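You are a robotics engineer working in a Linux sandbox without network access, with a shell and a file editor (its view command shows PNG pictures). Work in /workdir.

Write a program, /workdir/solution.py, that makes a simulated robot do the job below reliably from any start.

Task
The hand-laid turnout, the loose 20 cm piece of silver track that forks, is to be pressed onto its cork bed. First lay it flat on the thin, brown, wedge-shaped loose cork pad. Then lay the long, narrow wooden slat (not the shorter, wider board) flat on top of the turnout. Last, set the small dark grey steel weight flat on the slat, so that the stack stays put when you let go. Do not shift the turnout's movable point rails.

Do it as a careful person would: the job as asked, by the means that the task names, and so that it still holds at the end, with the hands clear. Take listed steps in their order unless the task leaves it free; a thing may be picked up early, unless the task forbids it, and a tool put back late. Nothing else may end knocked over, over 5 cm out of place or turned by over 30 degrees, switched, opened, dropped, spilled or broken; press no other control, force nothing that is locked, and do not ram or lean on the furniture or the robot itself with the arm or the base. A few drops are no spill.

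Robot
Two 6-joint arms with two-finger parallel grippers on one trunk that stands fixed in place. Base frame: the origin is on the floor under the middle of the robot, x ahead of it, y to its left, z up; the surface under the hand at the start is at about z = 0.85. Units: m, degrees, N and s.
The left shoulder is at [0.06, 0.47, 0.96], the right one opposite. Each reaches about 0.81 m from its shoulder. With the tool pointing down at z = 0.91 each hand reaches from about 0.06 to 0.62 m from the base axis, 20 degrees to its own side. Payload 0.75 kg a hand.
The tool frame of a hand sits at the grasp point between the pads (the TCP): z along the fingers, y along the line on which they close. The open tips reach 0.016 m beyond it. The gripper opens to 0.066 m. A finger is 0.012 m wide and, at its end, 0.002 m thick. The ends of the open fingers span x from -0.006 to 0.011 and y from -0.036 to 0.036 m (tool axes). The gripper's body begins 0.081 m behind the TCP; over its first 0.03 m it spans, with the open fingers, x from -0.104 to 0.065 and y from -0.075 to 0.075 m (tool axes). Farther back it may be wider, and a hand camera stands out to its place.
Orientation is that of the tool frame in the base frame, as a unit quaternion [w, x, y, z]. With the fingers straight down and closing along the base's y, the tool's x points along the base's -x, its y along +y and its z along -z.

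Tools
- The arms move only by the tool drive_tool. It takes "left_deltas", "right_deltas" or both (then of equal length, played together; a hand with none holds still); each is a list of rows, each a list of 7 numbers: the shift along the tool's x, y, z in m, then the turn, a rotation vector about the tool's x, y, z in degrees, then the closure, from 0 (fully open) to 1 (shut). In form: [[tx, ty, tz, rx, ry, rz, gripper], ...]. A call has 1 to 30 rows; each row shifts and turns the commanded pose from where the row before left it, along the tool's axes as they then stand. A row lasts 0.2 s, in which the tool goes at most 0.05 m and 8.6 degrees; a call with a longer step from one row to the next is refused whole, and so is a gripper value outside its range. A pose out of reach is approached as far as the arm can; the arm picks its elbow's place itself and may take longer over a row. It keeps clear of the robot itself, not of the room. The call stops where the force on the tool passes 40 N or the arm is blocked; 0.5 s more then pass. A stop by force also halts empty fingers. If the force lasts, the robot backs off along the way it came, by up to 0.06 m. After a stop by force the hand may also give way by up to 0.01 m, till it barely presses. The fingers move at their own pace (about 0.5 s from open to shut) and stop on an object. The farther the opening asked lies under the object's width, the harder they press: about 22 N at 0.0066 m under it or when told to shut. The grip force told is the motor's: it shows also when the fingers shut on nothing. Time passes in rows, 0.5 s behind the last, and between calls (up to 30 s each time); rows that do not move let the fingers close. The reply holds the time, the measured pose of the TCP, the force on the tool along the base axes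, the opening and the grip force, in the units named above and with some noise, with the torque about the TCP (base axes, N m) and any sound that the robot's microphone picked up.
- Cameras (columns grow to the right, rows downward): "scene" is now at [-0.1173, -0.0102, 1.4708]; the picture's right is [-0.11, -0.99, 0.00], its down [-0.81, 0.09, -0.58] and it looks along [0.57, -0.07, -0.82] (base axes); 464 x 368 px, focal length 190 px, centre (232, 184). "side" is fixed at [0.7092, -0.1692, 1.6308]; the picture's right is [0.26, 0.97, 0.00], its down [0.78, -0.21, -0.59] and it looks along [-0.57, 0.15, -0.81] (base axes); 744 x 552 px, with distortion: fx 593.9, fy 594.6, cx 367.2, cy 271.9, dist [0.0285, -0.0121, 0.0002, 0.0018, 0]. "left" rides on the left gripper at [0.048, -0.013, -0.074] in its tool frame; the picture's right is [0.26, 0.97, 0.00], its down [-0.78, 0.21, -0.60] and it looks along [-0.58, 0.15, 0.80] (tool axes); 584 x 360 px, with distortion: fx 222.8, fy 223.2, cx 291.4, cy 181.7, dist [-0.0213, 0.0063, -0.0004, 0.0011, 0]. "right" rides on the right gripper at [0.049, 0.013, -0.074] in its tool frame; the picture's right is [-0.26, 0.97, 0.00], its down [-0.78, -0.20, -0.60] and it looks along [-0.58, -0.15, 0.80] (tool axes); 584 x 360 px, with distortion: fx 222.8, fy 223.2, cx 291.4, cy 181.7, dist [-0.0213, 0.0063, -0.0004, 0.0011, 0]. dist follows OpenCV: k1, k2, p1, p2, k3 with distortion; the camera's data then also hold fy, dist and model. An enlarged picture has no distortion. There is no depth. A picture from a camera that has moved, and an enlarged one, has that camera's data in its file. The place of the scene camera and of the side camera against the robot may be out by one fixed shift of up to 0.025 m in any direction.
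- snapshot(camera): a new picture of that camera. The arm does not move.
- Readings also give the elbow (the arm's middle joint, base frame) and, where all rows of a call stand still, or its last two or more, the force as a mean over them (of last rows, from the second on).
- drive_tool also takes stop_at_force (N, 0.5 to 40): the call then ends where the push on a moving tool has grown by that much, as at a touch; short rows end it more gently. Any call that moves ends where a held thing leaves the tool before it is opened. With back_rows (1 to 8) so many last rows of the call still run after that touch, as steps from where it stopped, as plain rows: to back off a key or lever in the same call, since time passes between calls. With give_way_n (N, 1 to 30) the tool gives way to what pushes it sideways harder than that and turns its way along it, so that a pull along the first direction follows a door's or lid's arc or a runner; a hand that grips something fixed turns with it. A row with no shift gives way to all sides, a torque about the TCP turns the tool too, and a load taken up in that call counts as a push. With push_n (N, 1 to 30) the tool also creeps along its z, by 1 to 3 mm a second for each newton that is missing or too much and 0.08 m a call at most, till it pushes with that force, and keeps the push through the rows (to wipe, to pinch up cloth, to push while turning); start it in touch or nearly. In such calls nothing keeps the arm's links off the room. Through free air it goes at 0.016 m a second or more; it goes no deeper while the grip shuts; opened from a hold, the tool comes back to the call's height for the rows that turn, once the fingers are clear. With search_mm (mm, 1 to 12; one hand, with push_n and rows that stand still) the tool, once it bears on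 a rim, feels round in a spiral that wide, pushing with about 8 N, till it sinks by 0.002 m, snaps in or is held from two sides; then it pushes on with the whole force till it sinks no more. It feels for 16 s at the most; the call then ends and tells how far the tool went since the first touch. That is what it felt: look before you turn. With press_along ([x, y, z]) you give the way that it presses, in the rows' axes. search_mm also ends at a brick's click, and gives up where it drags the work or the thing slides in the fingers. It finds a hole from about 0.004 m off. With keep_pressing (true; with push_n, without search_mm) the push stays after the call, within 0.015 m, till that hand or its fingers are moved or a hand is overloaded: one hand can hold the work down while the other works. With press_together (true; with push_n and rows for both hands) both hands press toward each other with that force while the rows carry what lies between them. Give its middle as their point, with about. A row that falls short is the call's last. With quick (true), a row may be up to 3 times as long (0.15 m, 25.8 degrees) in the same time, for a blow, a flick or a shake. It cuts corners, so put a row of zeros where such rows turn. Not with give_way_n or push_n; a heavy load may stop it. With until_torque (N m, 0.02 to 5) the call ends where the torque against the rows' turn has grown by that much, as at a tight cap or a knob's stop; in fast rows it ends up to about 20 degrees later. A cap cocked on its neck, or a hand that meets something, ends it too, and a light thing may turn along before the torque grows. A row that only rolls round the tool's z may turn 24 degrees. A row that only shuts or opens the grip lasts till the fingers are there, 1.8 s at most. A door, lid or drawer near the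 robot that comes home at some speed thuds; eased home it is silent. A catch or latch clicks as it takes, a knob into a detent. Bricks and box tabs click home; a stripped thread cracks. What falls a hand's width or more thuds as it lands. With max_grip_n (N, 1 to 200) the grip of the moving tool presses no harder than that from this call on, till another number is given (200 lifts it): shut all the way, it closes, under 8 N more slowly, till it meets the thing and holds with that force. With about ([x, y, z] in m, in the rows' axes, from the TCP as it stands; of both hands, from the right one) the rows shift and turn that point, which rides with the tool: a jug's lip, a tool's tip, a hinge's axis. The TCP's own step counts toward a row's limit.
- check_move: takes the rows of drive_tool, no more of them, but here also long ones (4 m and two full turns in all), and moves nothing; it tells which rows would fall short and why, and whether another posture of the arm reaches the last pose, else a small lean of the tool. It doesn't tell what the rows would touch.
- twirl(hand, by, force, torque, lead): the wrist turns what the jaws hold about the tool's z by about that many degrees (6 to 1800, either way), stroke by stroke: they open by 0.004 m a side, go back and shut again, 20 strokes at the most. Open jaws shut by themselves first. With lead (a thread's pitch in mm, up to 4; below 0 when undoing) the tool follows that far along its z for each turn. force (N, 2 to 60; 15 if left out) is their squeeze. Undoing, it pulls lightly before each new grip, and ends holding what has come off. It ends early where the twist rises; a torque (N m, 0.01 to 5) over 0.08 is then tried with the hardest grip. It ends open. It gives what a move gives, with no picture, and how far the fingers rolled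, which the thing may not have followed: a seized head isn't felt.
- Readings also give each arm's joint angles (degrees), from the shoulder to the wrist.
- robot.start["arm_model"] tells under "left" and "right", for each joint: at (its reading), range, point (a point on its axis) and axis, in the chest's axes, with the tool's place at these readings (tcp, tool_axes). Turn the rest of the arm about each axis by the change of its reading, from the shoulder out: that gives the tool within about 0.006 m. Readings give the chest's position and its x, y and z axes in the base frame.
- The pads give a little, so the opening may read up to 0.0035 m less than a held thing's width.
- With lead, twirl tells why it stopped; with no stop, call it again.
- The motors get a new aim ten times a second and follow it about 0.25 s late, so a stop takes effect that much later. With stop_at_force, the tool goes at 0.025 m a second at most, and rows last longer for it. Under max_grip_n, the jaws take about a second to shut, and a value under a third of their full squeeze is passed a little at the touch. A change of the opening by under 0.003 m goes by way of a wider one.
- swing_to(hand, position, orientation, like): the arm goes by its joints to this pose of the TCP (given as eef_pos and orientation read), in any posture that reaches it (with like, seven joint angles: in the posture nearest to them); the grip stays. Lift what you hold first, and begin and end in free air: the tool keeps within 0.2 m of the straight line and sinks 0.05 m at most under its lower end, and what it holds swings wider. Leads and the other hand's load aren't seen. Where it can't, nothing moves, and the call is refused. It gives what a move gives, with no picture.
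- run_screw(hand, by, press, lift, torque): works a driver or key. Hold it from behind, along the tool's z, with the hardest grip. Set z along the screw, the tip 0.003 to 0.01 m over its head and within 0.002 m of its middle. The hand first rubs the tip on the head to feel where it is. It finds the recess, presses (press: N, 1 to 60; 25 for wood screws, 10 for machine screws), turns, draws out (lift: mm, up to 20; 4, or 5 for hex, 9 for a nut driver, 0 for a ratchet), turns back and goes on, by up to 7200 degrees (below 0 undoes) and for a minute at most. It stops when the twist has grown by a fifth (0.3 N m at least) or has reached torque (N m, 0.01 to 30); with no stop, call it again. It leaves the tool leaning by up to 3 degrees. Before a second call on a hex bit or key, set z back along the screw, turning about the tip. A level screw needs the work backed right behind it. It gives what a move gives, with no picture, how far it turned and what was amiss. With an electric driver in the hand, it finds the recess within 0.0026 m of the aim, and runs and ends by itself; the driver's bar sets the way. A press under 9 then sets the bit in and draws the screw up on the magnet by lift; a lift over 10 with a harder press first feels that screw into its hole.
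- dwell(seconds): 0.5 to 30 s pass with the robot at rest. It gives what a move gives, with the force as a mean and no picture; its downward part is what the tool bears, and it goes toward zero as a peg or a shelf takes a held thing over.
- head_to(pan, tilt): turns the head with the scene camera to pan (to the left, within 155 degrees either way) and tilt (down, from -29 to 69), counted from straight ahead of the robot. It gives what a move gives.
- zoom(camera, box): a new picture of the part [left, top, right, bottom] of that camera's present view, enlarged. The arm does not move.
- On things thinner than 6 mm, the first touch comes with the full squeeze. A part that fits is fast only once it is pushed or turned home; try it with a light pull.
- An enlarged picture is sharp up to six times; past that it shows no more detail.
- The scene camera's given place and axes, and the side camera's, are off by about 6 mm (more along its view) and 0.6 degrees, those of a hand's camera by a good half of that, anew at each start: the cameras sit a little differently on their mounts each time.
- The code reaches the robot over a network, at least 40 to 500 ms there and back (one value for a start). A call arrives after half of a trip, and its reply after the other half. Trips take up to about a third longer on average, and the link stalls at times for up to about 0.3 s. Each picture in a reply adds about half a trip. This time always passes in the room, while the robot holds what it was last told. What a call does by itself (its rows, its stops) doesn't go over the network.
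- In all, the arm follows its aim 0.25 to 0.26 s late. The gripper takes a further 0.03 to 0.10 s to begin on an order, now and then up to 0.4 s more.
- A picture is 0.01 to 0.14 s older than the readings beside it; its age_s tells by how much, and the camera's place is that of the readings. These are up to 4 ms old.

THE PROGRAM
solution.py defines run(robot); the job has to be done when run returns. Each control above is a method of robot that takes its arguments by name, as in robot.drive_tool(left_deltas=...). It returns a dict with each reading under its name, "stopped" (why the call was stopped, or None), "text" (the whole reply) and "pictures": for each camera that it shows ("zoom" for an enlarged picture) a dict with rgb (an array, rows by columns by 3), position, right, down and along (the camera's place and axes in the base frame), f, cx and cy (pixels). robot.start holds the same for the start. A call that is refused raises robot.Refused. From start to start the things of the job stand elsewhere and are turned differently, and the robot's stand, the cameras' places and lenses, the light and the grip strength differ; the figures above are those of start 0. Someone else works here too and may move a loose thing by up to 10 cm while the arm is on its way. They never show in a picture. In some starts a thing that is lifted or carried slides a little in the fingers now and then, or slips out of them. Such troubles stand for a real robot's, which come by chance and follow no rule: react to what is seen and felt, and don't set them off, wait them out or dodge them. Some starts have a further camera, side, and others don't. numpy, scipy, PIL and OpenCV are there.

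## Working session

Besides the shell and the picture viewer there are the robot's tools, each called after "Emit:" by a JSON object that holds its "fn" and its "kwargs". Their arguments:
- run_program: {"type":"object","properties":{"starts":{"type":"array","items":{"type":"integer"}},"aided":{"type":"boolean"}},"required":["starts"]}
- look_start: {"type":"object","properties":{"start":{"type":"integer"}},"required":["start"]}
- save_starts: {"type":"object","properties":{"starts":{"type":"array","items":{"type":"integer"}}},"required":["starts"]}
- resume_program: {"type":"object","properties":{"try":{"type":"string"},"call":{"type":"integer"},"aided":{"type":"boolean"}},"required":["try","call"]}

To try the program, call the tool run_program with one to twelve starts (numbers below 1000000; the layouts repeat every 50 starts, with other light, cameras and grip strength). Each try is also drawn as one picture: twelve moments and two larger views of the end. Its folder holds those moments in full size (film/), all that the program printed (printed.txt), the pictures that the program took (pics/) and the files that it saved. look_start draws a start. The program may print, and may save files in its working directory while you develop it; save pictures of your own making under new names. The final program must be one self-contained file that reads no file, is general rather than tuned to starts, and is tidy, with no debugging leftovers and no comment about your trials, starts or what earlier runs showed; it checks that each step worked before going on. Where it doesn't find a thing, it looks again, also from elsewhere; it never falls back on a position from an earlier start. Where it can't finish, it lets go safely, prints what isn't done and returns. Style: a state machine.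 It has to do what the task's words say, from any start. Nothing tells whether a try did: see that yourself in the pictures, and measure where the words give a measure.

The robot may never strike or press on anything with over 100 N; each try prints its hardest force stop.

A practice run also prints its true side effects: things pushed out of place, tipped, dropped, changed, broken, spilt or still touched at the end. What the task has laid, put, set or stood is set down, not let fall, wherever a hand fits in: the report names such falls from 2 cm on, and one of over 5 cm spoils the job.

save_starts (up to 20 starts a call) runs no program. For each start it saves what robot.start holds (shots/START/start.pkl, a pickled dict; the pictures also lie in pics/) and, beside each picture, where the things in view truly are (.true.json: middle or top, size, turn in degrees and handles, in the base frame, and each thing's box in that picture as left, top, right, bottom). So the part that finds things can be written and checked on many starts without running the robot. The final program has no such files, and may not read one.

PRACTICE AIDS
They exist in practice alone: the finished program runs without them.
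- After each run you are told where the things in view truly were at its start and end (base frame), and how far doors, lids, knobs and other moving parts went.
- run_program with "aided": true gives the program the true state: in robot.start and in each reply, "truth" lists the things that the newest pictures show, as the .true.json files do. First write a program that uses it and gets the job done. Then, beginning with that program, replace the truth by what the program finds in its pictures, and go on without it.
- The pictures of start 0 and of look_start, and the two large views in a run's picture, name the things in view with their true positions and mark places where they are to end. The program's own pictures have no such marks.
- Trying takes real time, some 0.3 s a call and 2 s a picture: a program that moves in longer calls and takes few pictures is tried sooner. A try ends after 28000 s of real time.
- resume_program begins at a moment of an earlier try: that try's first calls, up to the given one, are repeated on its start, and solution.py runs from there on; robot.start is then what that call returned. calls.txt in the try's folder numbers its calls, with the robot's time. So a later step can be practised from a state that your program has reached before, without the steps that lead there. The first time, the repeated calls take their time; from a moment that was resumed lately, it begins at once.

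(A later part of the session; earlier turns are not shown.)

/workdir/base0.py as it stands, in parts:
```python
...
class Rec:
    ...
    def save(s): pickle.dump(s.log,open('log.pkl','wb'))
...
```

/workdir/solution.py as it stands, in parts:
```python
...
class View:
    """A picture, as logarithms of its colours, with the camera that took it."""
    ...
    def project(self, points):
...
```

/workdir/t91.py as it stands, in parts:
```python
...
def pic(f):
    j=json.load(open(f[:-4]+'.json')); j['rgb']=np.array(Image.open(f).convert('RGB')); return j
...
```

Emit:
{"fn": "run_program", "kwargs": {"starts": [1496,1401,1402,1404,1405,1406,1407,1409,1410,1411,1413,1414]}}

```text
start 1496: the program ran to its end; ended at 424 s after 228 calls; force stops 0; side effects: none; picture: runs/075_start1496/film.png
truly, at the start (base frame, m): hand-laid turnout middle [0.409, -0.01, 0.851], turned -90.0 degrees; cork turnout pad middle [0.488, -0.095, 0.851], turned 151.0 degrees; wooden slat middle [0.589, 0.053, 0.852], turned 86.0 degrees; steel gluing weight middle [0.447, 0.111, 0.86], turned 25.0 degrees; throw bar middle [0.323, 0.002, 0.851], slid to 0.0 (shut 0.0, open 0.002); point blades middle [0.376, -0.002, 0.852], turned to 0.0 degrees (shut 0.0, open 1.0); tie stub middle [0.635, 0.124, 0.851], turned -40.0 degrees; sanding block middle [0.585, 0.325, 0.865], turned -86.0 degrees; basswood tie board middle [0.572, -0.33, 0.851], turned -90.0 degrees; glue spreader middle [0.66, 0.13, 0.852], turned -90.0 degrees; scrap of sandpaper middle [0.67, 0.076, 0.852]; dried glue flake middle [0.676, -0.066, 0.85], turned -90.0 degrees; needle file middle [0.679, -0.038, 0.851], turned -55.0 degrees; track cleaning block middle [0.665, 0.33, 0.859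], turned -82.0 degrees; art brush middle [0.44, -0.485, 0.855], turned -2.0 degrees
truly, at the end (base frame, m): hand-laid turnout middle [0.49, -0.088, 0.854], turned 68.0 degrees; cork turnout pad middle [0.488, -0.098, 0.851], turned 151.0 degrees; wooden slat middle [0.49, -0.093, 0.858], turned -25.0 degrees; steel gluing weight middle [0.49, -0.096, 0.87], turned -25.0 degrees; tie stain jar lid middle [0.44, -0.56, 0.895], turned -90.0 degrees; art brush middle [0.44, -0.485, 0.855], turned -2.0 degrees; tie stain jar middle [0.44, -0.56, 0.874], turned -90.0 degrees; teaspoon middle [0.34, -0.6, 0.857], turned -85.0 degrees; basswood tie board middle [0.572, -0.33, 0.851], turned -90.0 degrees; sanding block middle [0.585, 0.325, 0.865], turned -86.0 degrees; paper cup middle [0.44, -0.69, 0.906], turned -90.0 degrees; tumbler middle [0.54, -0.6, 0.896], turned -90.0 degrees; pencil middle [0.565, 0.55, 0.854], turned -87.0 degrees; point blades middle [0.518, -0.108, 0.855], turned to 0.0 degrees (shut 0.0, open 1.0)
truly, parts that move: throw bar slides from 0 (shut) to 2 (open) mm: 0 at the start, 0 to 0 on the way, 0 at the end; point blades turns from 0 (shut) to 1 (open) degrees: 0 at the start, 0 to 0 on the way, 0 at the end; nippers handle turns from 0 (shut) to 56 (open) degrees: -0 at the start, -0 to -0 on the way, -0 at the end
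Done: turnout on the cork pad, slat on the turnout, weight on the slat.

start 1401: the program ran to its end; ended at 227 s after 153 calls; force stops 0; side effects: none; picture: runs/075_start1401/film.png
truly, at the start (base frame, m): hand-laid turnout middle [0.359, -0.01, 0.851], turned -90.0 degrees; cork turnout pad middle [0.454, -0.094, 0.851], turned 156.0 degrees; wooden slat middle [0.422, 0.186, 0.852], turned -27.0 degrees; steel gluing weight middle [0.441, 0.077, 0.86], turned 9.0 degrees; point blades middle [0.326, -0.002, 0.852], turned to 0.0 degrees (shut 0.0, open 1.0); throw bar middle [0.273, 0.001, 0.851], slid to 0.0 (shut 0.0, open 0.002); basswood tie board middle [0.522, -0.33, 0.851], turned -90.0 degrees; needle file middle [0.629, -0.039, 0.851], turned -55.0 degrees; sanding block middle [0.535, 0.325, 0.865], turned -86.0 degrees; scrap of sandpaper middle [0.62, 0.076, 0.852]; glue spreader middle [0.61, 0.13, 0.852], turned -90.0 degrees; track cleaning block middle [0.615, 0.33, 0.859], turned -82.0 degrees; art brush middle [0.39, -0.485, 0.855], turned -2.0 degrees; black plastic chip middle [0.727, -0.048, 0.851], turned -90.0 degrees; yellow foam shim middle [0.721, 0.009, 0.851], turned -90.0 degrees
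truly, at the end (base frame, m): hand-laid turnout middle [0.455, -0.083, 0.854], turned 73.0 degrees; cork turnout pad middle [0.454, -0.094, 0.851], turned 156.0 degrees; wooden slat middle [0.457, -0.09, 0.858], turned 160.0 degrees; steel gluing weight middle [0.457, -0.091, 0.87], turned -20.0 degrees; tie stain jar lid middle [0.39, -0.56, 0.895], turned -90.0 degrees; art brush middle [0.39, -0.485, 0.855], turned -2.0 degrees; tie stain jar middle [0.39, -0.56, 0.874], turned -90.0 degrees; teaspoon middle [0.29, -0.6, 0.857], turned -85.0 degrees; basswood tie board middle [0.522, -0.33, 0.851], turned -90.0 degrees; sanding block middle [0.535, 0.325, 0.865], turned -86.0 degrees; tumbler middle [0.49, -0.6, 0.896], turned -90.0 degrees; paper cup middle [0.39, -0.69, 0.906], turned -90.0 degrees; pencil middle [0.515, 0.55, 0.854], turned -87.0 degrees; offcut of ties middle [0.565, 0.51, 0.851], turned -75.0 degrees; spool of solder middle [0.598, 0.43, 0.866], turned -90.0 degrees; point blades middle [0.484, -0.101, 0.855], turned to 0.0 degrees (shut 0.0, open 1.0)
truly, parts that move: point blades turns from 0 (shut) to 1 (open) degrees: 0 at the start, 0 to 0 on the way, 0 at the end; throw bar slides from 0 (shut) to 2 (open) mm: 0 at the start, 0 to 0 on the way, 0 at the end; nippers handle turns from 0 (shut) to 56 (open) degrees: -0 at the start, -0 to -0 on the way, -0 at the end
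transport: left arm: stopped in row 17 (left hand): the held thing left the tool; the commanded pose is now the measured one
transport: right arm: stopped in row 2 (right hand): the held thing left the tool; the commanded pose is now the measured one
Done: turnout on the cork pad, slat on the turnout, weight on the slat.

start 1402: the program ran to its end; ended at 334 s after 186 calls; force stops 0; side effects: none; picture: runs/075_start1402/film.png
truly, at the start (base frame, m): hand-laid turnout middle [0.359, -0.06, 0.851], turned -90.0 degrees; cork turnout pad middle [0.307, -0.247, 0.851], turned -102.0 degrees; wooden slat middle [0.454, 0.108, 0.852], turned -75.0 degrees; steel gluing weight middle [0.369, 0.104, 0.86], turned 73.0 degrees; point blades middle [0.326, -0.052, 0.852], turned to 0.0 degrees (shut 0.0, open 1.0); throw bar middle [0.273, -0.049, 0.851], slid to 0.0 (shut 0.0, open 0.002); sanding block middle [0.535, 0.275, 0.865], turned -86.0 degrees; glue spreader middle [0.61, 0.08, 0.852], turned -90.0 degrees; scrap of sandpaper middle [0.62, 0.026, 0.852]; track cleaning block middle [0.615, 0.28, 0.859], turned -82.0 degrees; basswood tie board middle [0.522, -0.38, 0.851], turned -90.0 degrees; needle file middle [0.629, -0.089, 0.851], turned -55.0 degrees; spool of solder middle [0.598, 0.38, 0.866], turned -90.0 degrees; nippers handle middle [0.724, 0.12, 0.857], turned to -0.0 degrees (shut 0.0, open 56.0); art brush middle [0.39, -0.535, 0.855], turned -2.0 degrees
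truly, at the end (base frame, m): hand-laid turnout middle [0.295, -0.246, 0.854], turned 174.0 degrees; cork turnout pad middle [0.307, -0.247, 0.851], turned -102.0 degrees; wooden slat middle [0.302, -0.246, 0.858], turned -99.0 degrees; steel gluing weight middle [0.301, -0.247, 0.87], turned 81.0 degrees; point blades middle [0.306, -0.214, 0.855], turned to 0.0 degrees (shut 0.0, open 1.0); throw bar middle [0.314, -0.162, 0.854], slid to 0.0 (shut 0.0, open 0.002); art brush middle [0.39, -0.535, 0.855], turned -2.0 degrees; tie stain jar lid middle [0.39, -0.61, 0.895], turned -90.0 degrees; tie stain jar middle [0.39, -0.61, 0.874], turned -90.0 degrees; basswood tie board middle [0.522, -0.38, 0.851], turned -90.0 degrees; sanding block middle [0.535, 0.275, 0.865], turned -86.0 degrees; pencil middle [0.515, 0.5, 0.854], turned -87.0 degrees; teaspoon middle [0.29, -0.65, 0.857], turned -85.0 degrees; spool of solder middle [0.598, 0.38, 0.866], turned -90.0 degrees; tumbler middle [0.49, -0.65, 0.896], turned -90.0 degrees; paper cup middle [0.39, -0.74, 0.906], turned -90.0 degrees
truly, parts that move: point blades turns from 0 (shut) to 1 (open) degrees: 0 at the start, 0 to 0 on the way, 0 at the end; throw bar slides from 0 (shut) to 2 (open) mm: 0 at the start, 0 to 0 on the way, 0 at the end; nippers handle turns from 0 (shut) to 56 (open) degrees: -0 at the start, -0 to -0 on the way, -0 at the end
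Done: turnout on the cork pad, slat on the turnout, weight on the slat.

start 1404: the program ran to its end; ended at 414 s after 298 calls; force stops 0; side effects: none; picture: runs/075_start1404/film.png
truly, at the start (base frame, m): hand-laid turnout middle [0.409, 0.04, 0.851], turned -90.0 degrees; cork turnout pad middle [0.336, -0.061, 0.851], turned 45.0 degrees; wooden slat middle [0.458, 0.274, 0.852], turned 98.0 degrees; steel gluing weight middle [0.438, 0.107, 0.86], turned 42.0 degrees; point blades middle [0.376, 0.048, 0.852], turned to 0.0 degrees (shut 0.0, open 1.0); throw bar middle [0.323, 0.051, 0.851], slid to 0.0 (shut 0.0, open 0.002); basswood tie board middle [0.572, -0.28, 0.851], turned -90.0 degrees; sanding block middle [0.585, 0.375, 0.865], turned -86.0 degrees; needle file middle [0.679, 0.011, 0.851], turned -55.0 degrees; scrap of sandpaper middle [0.67, 0.126, 0.852]; glue spreader middle [0.66, 0.18, 0.852], turned -90.0 degrees; art brush middle [0.44, -0.435, 0.855], turned -2.0 degrees; track cleaning block middle [0.665, 0.38, 0.859], turned -82.0 degrees
truly, at the end (base frame, m): hand-laid turnout middle [0.346, -0.068, 0.854], turned -38.0 degrees; cork turnout pad middle [0.336, -0.061, 0.851], turned 45.0 degrees; wooden slat middle [0.34, -0.065, 0.858], turned 49.0 degrees; steel gluing weight middle [0.341, -0.067, 0.87], turned 49.0 degrees; tie stain jar lid middle [0.44, -0.51, 0.895], turned -90.0 degrees; art brush middle [0.44, -0.435, 0.855], turned -2.0 degrees; tie stain jar middle [0.44, -0.51, 0.874], turned -90.0 degrees; teaspoon middle [0.34, -0.55, 0.857], turned -85.0 degrees; throw bar middle [0.284, -0.129, 0.854], slid to 0.0001 (shut 0.0, open 0.002); point blades middle [0.319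, -0.089, 0.855], turned to 0.1 degrees (shut 0.0, open 1.0); paper cup middle [0.44, -0.64, 0.906], turned -90.0 degrees; tumbler middle [0.54, -0.55, 0.896], turned -90.0 degrees; sanding block middle [0.585, 0.375, 0.865], turned -86.0 degrees; basswood tie board middle [0.572, -0.28, 0.851], turned -90.0 degrees
truly, parts that move: point blades turns from 0 (shut) to 1 (open) degrees: 0 at the start, 0 to 0.1 on the way, 0.1 at the end; throw bar slides from 0 (shut) to 2 (open) mm: 0 at the start, 0 to 0.1 on the way, 0.1 at the end; nippers handle turns from 0 (shut) to 56 (open) degrees: -0 at the start, -0 to -0 on the way, -0 at the end
grasp: right arm: stopped in row 6 (right hand): the held thing left the tool; the commanded pose is now the measured one
grasp: right arm: stopped in row 6 (right hand): the held thing left the tool; the commanded pose is now the measured one
transport: left arm: stopped in row 9 (left hand): the held thing left the tool; the commanded pose is now the measured one
Done: turnout on the cork pad, slat on the turnout, weight on the slat.

start 1405: the program ran to its end; ended at 206 s after 129 calls; force stops 0; side effects: none; picture: runs/075_start1405/film.png
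truly, at the start (base frame, m): hand-laid turnout middle [0.359, -0.06, 0.851], turned -90.0 degrees; cork turnout pad middle [0.365, -0.191, 0.851], turned -11.0 degrees; wooden slat middle [0.395, 0.201, 0.852], turned 123.0 degrees; steel gluing weight middle [0.288, 0.06, 0.86], turned 3.0 degrees; point blades middle [0.326, -0.052, 0.852], turned to 0.0 degrees (shut 0.0, open 1.0); throw bar middle [0.273, -0.049, 0.851], slid to 0.0 (shut 0.0, open 0.002); sanding block middle [0.535, 0.275, 0.865], turned -86.0 degrees; tie stub middle [0.585, 0.074, 0.851], turned -40.0 degrees; glue spreader middle [0.61, 0.08, 0.852], turned -90.0 degrees; needle file middle [0.629, -0.089, 0.851], turned -55.0 degrees; basswood tie board middle [0.522, -0.38, 0.851], turned -90.0 degrees; scrap of sandpaper middle [0.62, 0.026, 0.852]; track cleaning block middle [0.615, 0.28, 0.859], turned -82.0 degrees; spool of solder middle [0.598, 0.38, 0.866], turned -90.0 degrees; nippers handle middle [0.724, 0.12, 0.857], turned to -0.0 degrees (shut 0.0, open 56.0); art brush middle [0.39, -0.535, 0.855], turned -2.0 degrees
truly, at the end (base frame, m): hand-laid turnout middle [0.366, -0.203, 0.854], turned -93.0 degrees; cork turnout pad middle [0.367, -0.192, 0.851], turned -10.0 degrees; wooden slat middle [0.363, -0.195, 0.858], turned -7.0 degrees; steel gluing weight middle [0.363, -0.197, 0.87], turned -8.0 degrees; throw bar middle [0.281, -0.188, 0.854], slid to -0.0 (shut 0.0, open 0.002); point blades middle [0.333, -0.193, 0.855], turned to -0.0 degrees (shut 0.0, open 1.0); art brush middle [0.39, -0.535, 0.855], turned -2.0 degrees; tie stain jar lid middle [0.39, -0.61, 0.895], turned -90.0 degrees; tie stain jar middle [0.39, -0.61, 0.874], turned -90.0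 degrees; basswood tie board middle [0.522, -0.38, 0.851], turned -90.0 degrees; sanding block middle [0.535, 0.275, 0.865], turned -86.0 degrees; pencil middle [0.515, 0.5, 0.854], turned -87.0 degrees; teaspoon middle [0.29, -0.65, 0.857], turned -85.0 degrees; spool of solder middle [0.598, 0.38, 0.866], turned -90.0 degrees; tumbler middle [0.49, -0.65, 0.896], turned -90.0 degrees; track cleaning block middle [0.615, 0.28, 0.859], turned -82.0 degrees
truly, parts that move: point blades turns from 0 (shut) to 1 (open) degrees: 0 at the start, 0 to 0 on the way, -0 at the end; throw bar slides from 0 (shut) to 2 (open) mm: 0 at the start, 0 to 0 on the way, -0 at the end; nippers handle turns from 0 (shut) to 56 (open) degrees: -0 at the start, -0 to -0 on the way, -0 at the end
Done: turnout on the cork pad, slat on the turnout, weight on the slat.

start 1406: the program ran to its end; ended at 259 s after 183 calls; force stops 0; side effects: none; picture: runs/075_start1406/film.png
truly, at the start (base frame, m): hand-laid turnout middle [0.359, -0.01, 0.851], turned -90.0 degrees; cork turnout pad middle [0.359, -0.203, 0.851], turned 94.0 degrees; wooden slat middle [0.447, 0.192, 0.852], turned -7.0 degrees; steel gluing weight middle [0.327, 0.084, 0.86], turned -121.0 degrees; point blades middle [0.326, -0.002, 0.852], turned to 0.0 degrees (shut 0.0, open 1.0); throw bar middle [0.273, 0.002, 0.851], slid to 0.0 (shut 0.0, open 0.002); basswood tie board middle [0.522, -0.33, 0.851], turned -90.0 degrees; dried glue flake middle [0.626, -0.066, 0.85], turned -90.0 degrees; needle file middle [0.629, -0.038, 0.851], turned -55.0 degrees; art brush middle [0.39, -0.485, 0.855], turned -2.0 degrees; tie stub middle [0.585, 0.124, 0.851], turned -40.0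 degrees; sanding block middle [0.535, 0.325, 0.865], turned -86.0 degrees; glue spreader middle [0.61, 0.13, 0.852], turned -90.0 degrees; scrap of sandpaper middle [0.62, 0.076, 0.852]; tie stain jar lid middle [0.39, -0.56, 0.895], turned -90.0 degrees; tie stain jar middle [0.39, -0.56, 0.874], turned -90.0 degrees
truly, at the end (base frame, m): hand-laid turnout middle [0.368, -0.199, 0.854], turned 11.0 degrees; cork turnout pad middle [0.359, -0.203, 0.851], turned 94.0 degrees; wooden slat middle [0.362, -0.203, 0.858], turned 98.0 degrees; steel gluing weight middle [0.36, -0.204, 0.87], turned -82.0 degrees; point blades middle [0.366, -0.233, 0.855], turned to 0.0 degrees (shut 0.0, open 1.0); tie stain jar lid middle [0.39, -0.56, 0.895], turned -90.0 degrees; art brush middle [0.39, -0.485, 0.855], turned -2.0 degrees; tie stain jar middle [0.39, -0.56, 0.874], turned -90.0 degrees; teaspoon middle [0.29, -0.6, 0.857], turned -85.0 degrees; basswood tie board middle [0.522, -0.33, 0.851], turned -90.0 degrees; sanding block middle [0.535, 0.325, 0.865], turned -86.0 degrees; tumbler middle [0.49, -0.6, 0.896], turned -90.0 degrees; pencil middle [0.515, 0.55, 0.854], turned -87.0 degrees; paper cup middle [0.39, -0.69, 0.906], turned -90.0 degrees; spool of solder middle [0.598, 0.43, 0.866], turned -90.0 degrees; track cleaning block middle [0.615, 0.33, 0.859], turned -82.0 degrees
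truly, parts that move: point blades turns from 0 (shut) to 1 (open) degrees: 0 at the start, 0 to 0 on the way, 0 at the end; throw bar slides from 0 (shut) to 2 (open) mm: 0 at the start, 0 to 0 on the way, 0 at the end; nippers handle turns from 0 (shut) to 56 (open) degrees: -0 at the start, -0 to -0 on the way, -0 at the end
approach: the turnout is not where it was
transport: left arm: stopped in row 13 (left hand): the held thing left the tool; the commanded pose is now the measured one
Done: turnout on the cork pad, slat on the turnout, weight on the slat.

start 1407: the program ran to its end; ended at 290 s after 188 calls; force stops 0; side effects: none; picture: runs/075_start1407/film.png
truly, at the start (base frame, m): hand-laid turnout middle [0.359, -0.01, 0.851], turned -90.0 degrees; cork turnout pad middle [0.315, -0.157, 0.851], turned -140.0 degrees; wooden slat middle [0.398, 0.222, 0.852], turned 5.0 degrees; steel gluing weight middle [0.493, 0.05, 0.86], turned -14.0 degrees; point blades middle [0.326, -0.002, 0.852], turned to 0.0 degrees (shut 0.0, open 1.0); throw bar middle [0.273, 0.002, 0.851], slid to 0.0 (shut 0.0, open 0.002); basswood tie board middle [0.522, -0.33, 0.851], turned -90.0 degrees; needle file middle [0.629, -0.038, 0.851], turned -55.0 degrees; sanding block middle [0.535, 0.325, 0.865], turned -86.0 degrees; scrap of sandpaper middle [0.62, 0.076, 0.852]; tie stub middle [0.585, 0.124, 0.851], turned -40.0 degrees; glue spreader middle [0.61, 0.13, 0.852], turned -90.0 degrees; art brush middle [0.39, -0.485, 0.855], turned -2.0 degrees; track cleaning block middle [0.615, 0.33, 0.859], turned -82.0 degrees; black plastic chip middle [0.727, -0.048, 0.851], turned -90.0 degrees; yellow foam shim middle [0.721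, 0.009, 0.851], turned -90.0 degrees
truly, at the end (base frame, m): hand-laid turnout middle [0.307, -0.151, 0.854], turned 137.0 degrees; cork turnout pad middle [0.315, -0.157, 0.851], turned -140.0 degrees; wooden slat middle [0.314, -0.155, 0.858], turned -136.0 degrees; steel gluing weight middle [0.313, -0.156, 0.87], turned -136.0 degrees; tie stain jar lid middle [0.39, -0.56, 0.895], turned -90.0 degrees; art brush middle [0.39, -0.485, 0.855], turned -2.0 degrees; tie stain jar middle [0.39, -0.56, 0.874], turned -90.0 degrees; point blades middle [0.335, -0.133, 0.855], turned to 0.0 degrees (shut 0.0, open 1.0); teaspoon middle [0.29, -0.6, 0.857], turned -85.0 degrees; basswood tie board middle [0.522, -0.33, 0.851], turned -90.0 degrees; sanding block middle [0.535, 0.325, 0.865], turned -86.0 degrees; throw bar middle [0.373, -0.096, 0.854], slid to 0.0 (shut 0.0, open 0.002); tumbler middle [0.49, -0.6, 0.896], turned -90.0 degrees; pencil middle [0.515, 0.55, 0.854], turned -87.0 degrees; paper cup middle [0.39, -0.69, 0.906], turned -90.0 degrees; spool of solder middle [0.598, 0.43, 0.866], turned -90.0 degrees
truly, parts that move: point blades turns from 0 (shut) to 1 (open) degrees: 0 at the start, 0 to 0 on the way, 0 at the end; throw bar slides from 0 (shut) to 2 (open) mm: 0 at the start, 0 to 0 on the way, 0 at the end; nippers handle turns from 0 (shut) to 56 (open) degrees: -0 at the start, -0 to -0 on the way, -0 at the end
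Done: turnout on the cork pad, slat on the turnout, weight on the slat.

start 1409: the program ran to its end; ended at 294 s after 214 calls; force stops 0; side effects: none; picture: runs/075_start1409/film.png
truly, at the start (base frame, m): hand-laid turnout middle [0.359, -0.06, 0.851], turned -90.0 degrees; cork turnout pad middle [0.437, -0.16, 0.851], turned 76.0 degrees; wooden slat middle [0.427, 0.237, 0.852], turned -102.0 degrees; steel gluing weight middle [0.3, 0.151, 0.86], turned 91.0 degrees; point blades middle [0.326, -0.052, 0.852], turned to 0.0 degrees (shut 0.0, open 1.0); throw bar middle [0.273, -0.049, 0.851], slid to 0.0 (shut 0.0, open 0.002); sanding block middle [0.535, 0.275, 0.865], turned -86.0 degrees; track cleaning block middle [0.615, 0.28, 0.859], turned -82.0 degrees; glue spreader middle [0.61, 0.08, 0.852], turned -90.0 degrees; spool of solder middle [0.598, 0.38, 0.866], turned -90.0 degrees; basswood tie board middle [0.522, -0.38, 0.851], turned -90.0 degrees; needle file middle [0.629, -0.089, 0.851], turned -55.0 degrees; scrap of sandpaper middle [0.62, 0.026, 0.852]; offcut of ties middle [0.565, 0.46, 0.851], turned -75.0 degrees; pencil middle [0.515, 0.5, 0.854], turned -87.0 degrees; offcut of ties middle [0.58, 0.495, 0.851], turned -35.0 degrees
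truly, at the end (base frame, m): hand-laid turnout middle [0.448, -0.157, 0.854], turned -7.0 degrees; cork turnout pad middle [0.437, -0.16, 0.851], turned 76.0 degrees; wooden slat middle [0.44, -0.162, 0.858], turned -101.0 degrees; steel gluing weight middle [0.439, -0.161, 0.87], turned 79.0 degrees; art brush middle [0.39, -0.535, 0.855], turned -2.0 degrees; tie stain jar lid middle [0.39, -0.61, 0.895], turned -90.0 degrees; point blades middle [0.436, -0.189, 0.855], turned to 0.0 degrees (shut 0.0, open 1.0); tie stain jar middle [0.39, -0.61, 0.874], turned -90.0 degrees; basswood tie board middle [0.522, -0.38, 0.851], turned -90.0 degrees; sanding block middle [0.535, 0.275, 0.865], turned -86.0 degrees; pencil middle [0.515, 0.5, 0.854], turned -87.0 degrees; teaspoon middle [0.29, -0.65, 0.857], turned -85.0 degrees; offcut of ties middle [0.565, 0.46, 0.851], turned -75.0 degrees; spool of solder middle [0.598, 0.38, 0.866], turned -90.0 degrees; tumbler middle [0.49, -0.65, 0.896], turned -90.0 degrees; offcut of ties middle [0.58, 0.495, 0.851], turned -35.0 degrees
truly, parts that move: point blades turns from 0 (shut) to 1 (open) degrees: 0 at the start, 0 to 0 on the way, 0 at the end; throw bar slides from 0 (shut) to 2 (open) mm: 0 at the start, 0 to 0 on the way, 0 at the end; nippers handle turns from 0 (shut) to 56 (open) degrees: -0 at the start, -0 to -0 on the way, -0 at the end
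approach: the slat is not where it was
transport: right arm: stopped in row 10 (right hand): the held thing left the tool; the commanded pose is now the measured one
Done: turnout on the cork pad, slat on the turnout, weight on the slat.

start 1410: the program ran to its end; ended at 275 s after 215 calls; force stops 0; side effects: none; picture: runs/075_start1410/film.png
truly, at the start (base frame, m): hand-laid turnout middle [0.359, 0.04, 0.851], turned -90.0 degrees; cork turnout pad middle [0.455, -0.035, 0.851], turned -16.0 degrees; wooden slat middle [0.435, 0.172, 0.852], turned 4.0 degrees; steel gluing weight middle [0.36, 0.259, 0.86], turned 65.0 degrees; point blades middle [0.326, 0.048, 0.852], turned to 0.0 degrees (shut 0.0, open 1.0); throw bar middle [0.273, 0.051, 0.851], slid to 0.0 (shut 0.0, open 0.002); sanding block middle [0.535, 0.375, 0.865], turned -86.0 degrees; needle file middle [0.629, 0.011, 0.851], turned -55.0 degrees; basswood tie board middle [0.522, -0.28, 0.851], turned -90.0 degrees; glue spreader middle [0.61, 0.18, 0.852], turned -90.0 degrees; scrap of sandpaper middle [0.62, 0.126, 0.852]; track cleaning block middle [0.615, 0.38, 0.859], turned -82.0 degrees; spool of solder middle [0.598, 0.48, 0.866], turned -90.0 degrees; black plastic chip middle [0.727, 0.002, 0.851], turned -90.0 degrees; yellow foam shim middle [0.721, 0.059, 0.851], turned -90.0 degrees; art brush middle [0.39, -0.435, 0.855], turned -2.0 degrees
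truly, at the end (base frame, m): hand-laid turnout middle [0.453, -0.047, 0.854], turned -99.0 degrees; cork turnout pad middle [0.455, -0.035, 0.851], turned -16.0 degrees; wooden slat middle [0.45, -0.041, 0.858], turned -12.0 degrees; steel gluing weight middle [0.454, -0.042, 0.87], turned -12.0 degrees; tie stain jar lid middle [0.39, -0.51, 0.895], turned -90.0 degrees; art brush middle [0.39, -0.435, 0.855], turned -2.0 degrees; tie stain jar middle [0.39, -0.51, 0.874], turned -90.0 degrees; teaspoon middle [0.29, -0.55, 0.857], turned -85.0 degrees; sanding block middle [0.535, 0.375, 0.865], turned -86.0 degrees; paper cup middle [0.39, -0.64, 0.906], turned -90.0 degrees; tumbler middle [0.49, -0.55, 0.896], turned -90.0 degrees; basswood tie board middle [0.522, -0.28, 0.851], turned -90.0 degrees; sponge middle [0.59, -0.48, 0.866]; pencil middle [0.515, 0.6, 0.854], turned -87.0 degrees; track cleaning block middle [0.615, 0.38, 0.859], turned -82.0 degrees; spool of solder middle [0.598, 0.48, 0.866], turned -90.0 degrees
truly, parts that move: point blades turns from 0 (shut) to 1 (open) degrees: 0 at the start, 0 to 0 on the way, 0 at the end; throw bar slides from 0 (shut) to 2 (open) mm: 0 at the start, 0 to 0 on the way, 0 at the end; nippers handle turns from 0 (shut) to 56 (open) degrees: -0 at the start, -0 to -0 on the way, -0 at the end
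Done: turnout on the cork pad, slat on the turnout, weight on the slat.

start 1411: the program ran to its end; ended at 229 s after 163 calls; force stops 0; side effects: none; picture: runs/075_start1411/film.png
truly, at the start (base frame, m): hand-laid turnout middle [0.309, -0.01, 0.851], turned -90.0 degrees; cork turnout pad middle [0.295, -0.114, 0.851], turned 2.0 degrees; wooden slat middle [0.417, 0.205, 0.852], turned 168.0 degrees; steel gluing weight middle [0.265, 0.197, 0.86], turned -25.0 degrees; point blades middle [0.276, -0.002, 0.852], turned to 0.0 degrees (shut 0.0, open 1.0); needle file middle [0.579, -0.039, 0.851], turned -55.0 degrees; basswood tie board middle [0.472, -0.33, 0.851], turned -90.0 degrees; scrap of sandpaper middle [0.57, 0.076, 0.852]; sanding block middle [0.485, 0.325, 0.865], turned -86.0 degrees; glue spreader middle [0.56, 0.13, 0.852], turned -90.0 degrees; white styrene chip middle [0.662, -0.003, 0.851], turned -90.0 degrees; black plastic chip middle [0.677, -0.048, 0.851], turned -90.0 degrees; yellow foam shim middle [0.671, 0.009, 0.851], turned -90.0 degrees; track cleaning block middle [0.565, 0.33, 0.859], turned -82.0 degrees; art brush middle [0.34, -0.485, 0.855], turned -2.0 degrees; spool of solder middle [0.548, 0.43, 0.866], turned -90.0 degrees
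truly, at the end (base frame, m): hand-laid turnout middle [0.296, -0.124, 0.854], turned -81.0 degrees; cork turnout pad middle [0.294, -0.114, 0.851], turned 2.0 degrees; wooden slat middle [0.293, -0.118, 0.858], turned -174.0 degrees; steel gluing weight middle [0.293, -0.118, 0.87], turned 7.0 degrees; art brush middle [0.34, -0.485, 0.855], turned -2.0 degrees; tie stain jar lid middle [0.34, -0.56, 0.895], turned -90.0 degrees; tie stain jar middle [0.34, -0.56, 0.874], turned -90.0 degrees; basswood tie board middle [0.472, -0.33, 0.851], turned -90.0 degrees; sanding block middle [0.485, 0.325, 0.865], turned -86.0 degrees; point blades middle [0.262, -0.122, 0.855], turned to 0.0 degrees (shut 0.0, open 1.0); throw bar middle [0.21, -0.127, 0.854], slid to 0.0 (shut 0.0, open 0.002); teaspoon middle [0.24, -0.6, 0.857], turned -85.0 degrees; tumbler middle [0.44, -0.6, 0.896], turned -90.0 degrees; pencil middle [0.465, 0.55, 0.854], turned -87.0 degrees; paper cup middle [0.34, -0.69, 0.906], turned -90.0 degrees; spool of solder middle [0.548, 0.43, 0.866], turned -90.0 degrees
truly, parts that move: point blades turns from 0 (shut) to 1 (open) degrees: 0 at the start, 0 to 0 on the way, 0 at the end; throw bar slides from 0 (shut) to 2 (open) mm: 0 at the start, 0 to 0 on the way, 0 at the end; nippers handle turns from 0 (shut) to 56 (open) degrees: -0 at the start, -0 to -0 on the way, -0 at the end
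Done: turnout on the cork pad, slat on the turnout, weight on the slat.

start 1413: the program ran to its end; ended at 329 s after 249 calls; force stops 0; side effects: none; picture: runs/075_start1413/film.png
truly, at the start (base frame, m): hand-laid turnout middle [0.359, -0.01, 0.851], turned -90.0 degrees; cork turnout pad middle [0.371, -0.111, 0.851], turned 35.0 degrees; wooden slat middle [0.504, 0.13, 0.852], turned 124.0 degrees; steel gluing weight middle [0.369, 0.118, 0.86], turned 108.0 degrees; point blades middle [0.326, -0.002, 0.852], turned to 0.0 degrees (shut 0.0, open 1.0); throw bar middle [0.273, 0.001, 0.851], slid to 0.0 (shut 0.0, open 0.002); basswood tie board middle [0.522, -0.33, 0.851], turned -90.0 degrees; dried glue flake middle [0.626, -0.066, 0.85], turned -90.0 degrees; sanding block middle [0.535, 0.325, 0.865], turned -86.0 degrees; needle file middle [0.629, -0.039, 0.851], turned -55.0 degrees; tie stub middle [0.585, 0.124, 0.851], turned -40.0 degrees; glue spreader middle [0.61, 0.13, 0.852], turned -90.0 degrees; scrap of sandpaper middle [0.62, 0.076, 0.852]; art brush middle [0.39, -0.485, 0.855], turned -2.0 degrees; track cleaning block middle [0.615, 0.33, 0.859], turned -82.0 degrees; black plastic chip middle [0.727, -0.048, 0.851], turned -90.0 degrees
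truly, at the end (base frame, m): hand-laid turnout middle [0.379, -0.119, 0.854], turned -49.0 degrees; cork turnout pad middle [0.371, -0.111, 0.851], turned 35.0 degrees; wooden slat middle [0.374, -0.115, 0.858], turned 38.0 degrees; steel gluing weight middle [0.374, -0.117, 0.87], turned 38.0 degrees; tie stain jar lid middle [0.39, -0.56, 0.895], turned -90.0 degrees; art brush middle [0.39, -0.485, 0.855], turned -2.0 degrees; throw bar middle [0.308, -0.167, 0.854], slid to 0.0 (shut 0.0, open 0.002); tie stain jar middle [0.39, -0.56, 0.874], turned -90.0 degrees; point blades middle [0.349, -0.135, 0.855], turned to 0.0 degrees (shut 0.0, open 1.0); teaspoon middle [0.29, -0.6, 0.857], turned -85.0 degrees; basswood tie board middle [0.522, -0.33, 0.851], turned -90.0 degrees; sanding block middle [0.535, 0.325, 0.865], turned -86.0 degrees; tumbler middle [0.49, -0.6, 0.896], turned -90.0 degrees; paper cup middle [0.39, -0.69, 0.906], turned -90.0 degrees; pencil middle [0.515, 0.55, 0.854], turned -87.0 degrees; spool of solder middle [0.598, 0.43, 0.866], turned -90.0 degrees
truly, parts that move: point blades turns from 0 (shut) to 1 (open) degrees: 0 at the start, 0 to 0 on the way, 0 at the end; throw bar slides from 0 (shut) to 2 (open) mm: 0 at the start, 0 to 0 on the way, 0 at the end; nippers handle turns from 0 (shut) to 56 (open) degrees: -0 at the start, -0 to -0 on the way, -0 at the end
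transport: right arm: stopped in row 16 (right hand): the held thing left the tool; the commanded pose is now the measured one
transport: the turnout has slipped out
Done: turnout on the cork pad, slat on the turnout, weight on the slat.

start 1414: the program ran to its end; ended at 269 s after 198 calls; force stops 0; side effects: none; picture: runs/075_start1414/film.png
truly, at the start (base frame, m): hand-laid turnout middle [0.309, -0.01, 0.851], turned -90.0 degrees; cork turnout pad middle [0.346, -0.197, 0.851], turned 81.0 degrees; wooden slat middle [0.399, 0.184, 0.852], turned 26.0 degrees; steel gluing weight middle [0.24, 0.153, 0.86], turned 171.0 degrees; point blades middle [0.276, -0.002, 0.852], turned to 0.0 degrees (shut 0.0, open 1.0); dried glue flake middle [0.576, -0.066, 0.85], turned -90.0 degrees; needle file middle [0.579, -0.039, 0.851], turned -55.0 degrees; sanding block middle [0.485, 0.325, 0.865], turned -86.0 degrees; basswood tie board middle [0.472, -0.33, 0.851], turned -90.0 degrees; tie stub middle [0.535, 0.124, 0.851], turned -40.0 degrees; scrap of sandpaper middle [0.57, 0.076, 0.852]; glue spreader middle [0.56, 0.13, 0.852], turned -90.0 degrees; white styrene chip middle [0.662, -0.003, 0.851], turned -90.0 degrees; track cleaning block middle [0.565, 0.33, 0.859], turned -82.0 degrees; black plastic chip middle [0.677, -0.048, 0.851], turned -90.0 degrees; yellow foam shim middle [0.671, 0.009, 0.851], turned -90.0 degrees
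truly, at the end (base frame, m): hand-laid turnout middle [0.358, -0.197, 0.854], turned -2.0 degrees; cork turnout pad middle [0.346, -0.197, 0.851], turned 81.0 degrees; wooden slat middle [0.352, -0.197, 0.858], turned -95.0 degrees; steel gluing weight middle [0.351, -0.2, 0.87], turned 85.0 degrees; tie stain jar lid middle [0.34, -0.56, 0.895], turned -90.0 degrees; art brush middle [0.34, -0.485, 0.855], turned -2.0 degrees; point blades middle [0.349, -0.23, 0.855], turned to 0.0 degrees (shut 0.0, open 1.0); tie stain jar middle [0.34, -0.56, 0.874], turned -90.0 degrees; basswood tie board middle [0.472, -0.33, 0.851], turned -90.0 degrees; sanding block middle [0.485, 0.325, 0.865], turned -86.0 degrees; teaspoon middle [0.24, -0.6, 0.857], turned -85.0 degrees; tumbler middle [0.44, -0.6, 0.896], turned -90.0 degrees; pencil middle [0.465, 0.55, 0.854], turned -87.0 degrees; paper cup middle [0.34, -0.69, 0.906], turned -90.0 degrees; spool of solder middle [0.548, 0.43, 0.866], turned -90.0 degrees; track cleaning block middle [0.565, 0.33, 0.859], turned -82.0 degrees
truly, parts that move: point blades turns from 0 (shut) to 1 (open) degrees: 0 at the start, 0 to 0 on the way, 0 at the end; throw bar slides from 0 (shut) to 2 (open) mm: 0 at the start, 0 to 0 on the way, 0 at the end; nippers handle turns from 0 (shut) to 56 (open) degrees: -0 at the start, -0 to -0 on the way, -0 at the end
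transport: right arm: stopped in row 28 (right hand): the held thing left the tool; the commanded pose is now the measured one
Done: turnout on the cork pad, slat on the turnout, weight on the slat.
```

```bash
cd /workdir && cmp solution.py final_v17.py && echo same && cmp solution.py runs/075_start1414/solution.py && echo same_as_run && ls runs | tail -14 && python3 - <<'EOF'
import glob,json,numpy as np
from PIL import Image
import solution as S
from t91 import pic
ends={1496:(0.49,-0.096),1401:(0.457,-0.091),1402:(0.301,-0.247),1404:(0.341,-0.067),1405:(0.363,-0.197),1406:(0.36,-0.204),1407:(0.313,-0.156),1409:(0.439,-0.161),1410:(0.454,-0.042),1411:(0.293,-0.118),1413:(0.374,-0.117),1414:(0.351,-0.2)}
T=[]
for s,(x,y) in ends.items():
    p=pic(sorted(glob.glob(f'runs/075_start{s}/pics/*_zoom.png'))[-1]); u,v=S.View(p).project(np.array([x,y,0.86]))
    T.append(np.array(Image.fromarray(p['rgb']).crop((int(u-110),int(v-100),int(u+110),int(v+100))).resize((385,350),Image.LANCZOS)))
Image.fromarray(np.vstack([np.hstack(T[i:i+4]) for i in (0,4,8)])).save('v_ends075.png')
EOF
```

```text
same
same_as_run
074_start1446
074_start1449
075_start1401
075_start1402
075_start1404
075_start1405
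075_start1406
075_start1407
075_start1409
075_start1410
075_start1411
075_start1413
075_start1414
075_start1496
```

View /workdir/v_ends075.png

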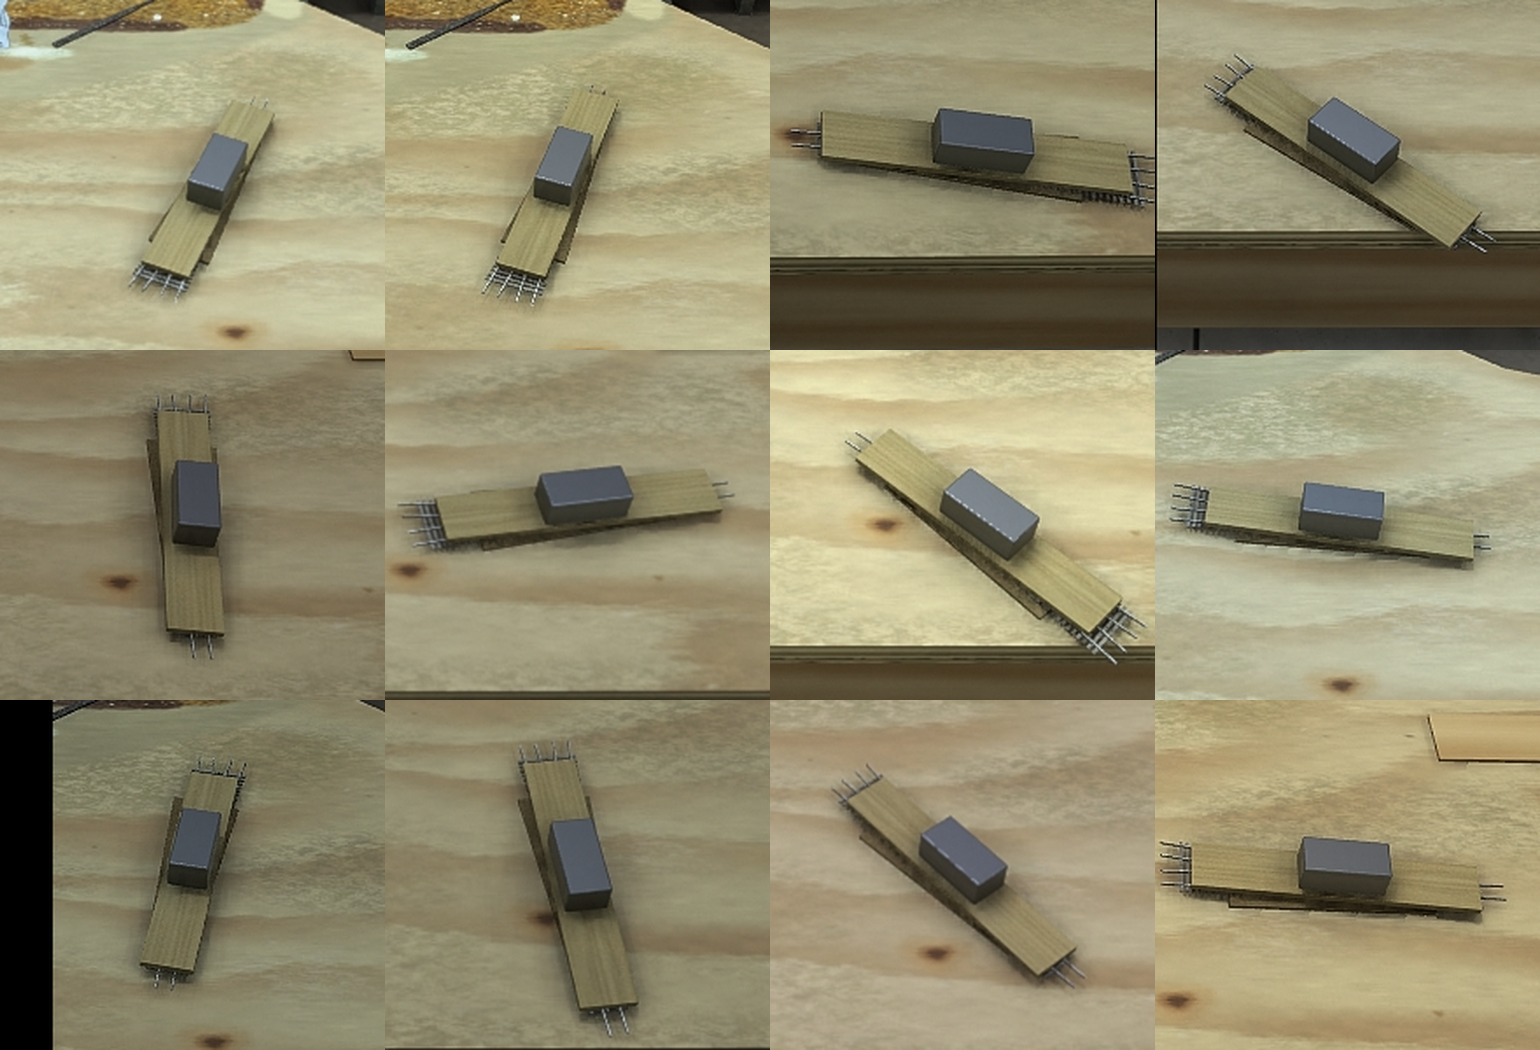

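```bash
cd /workdir && cmp solution.py final_v17.py && echo same
```

```text
same
```

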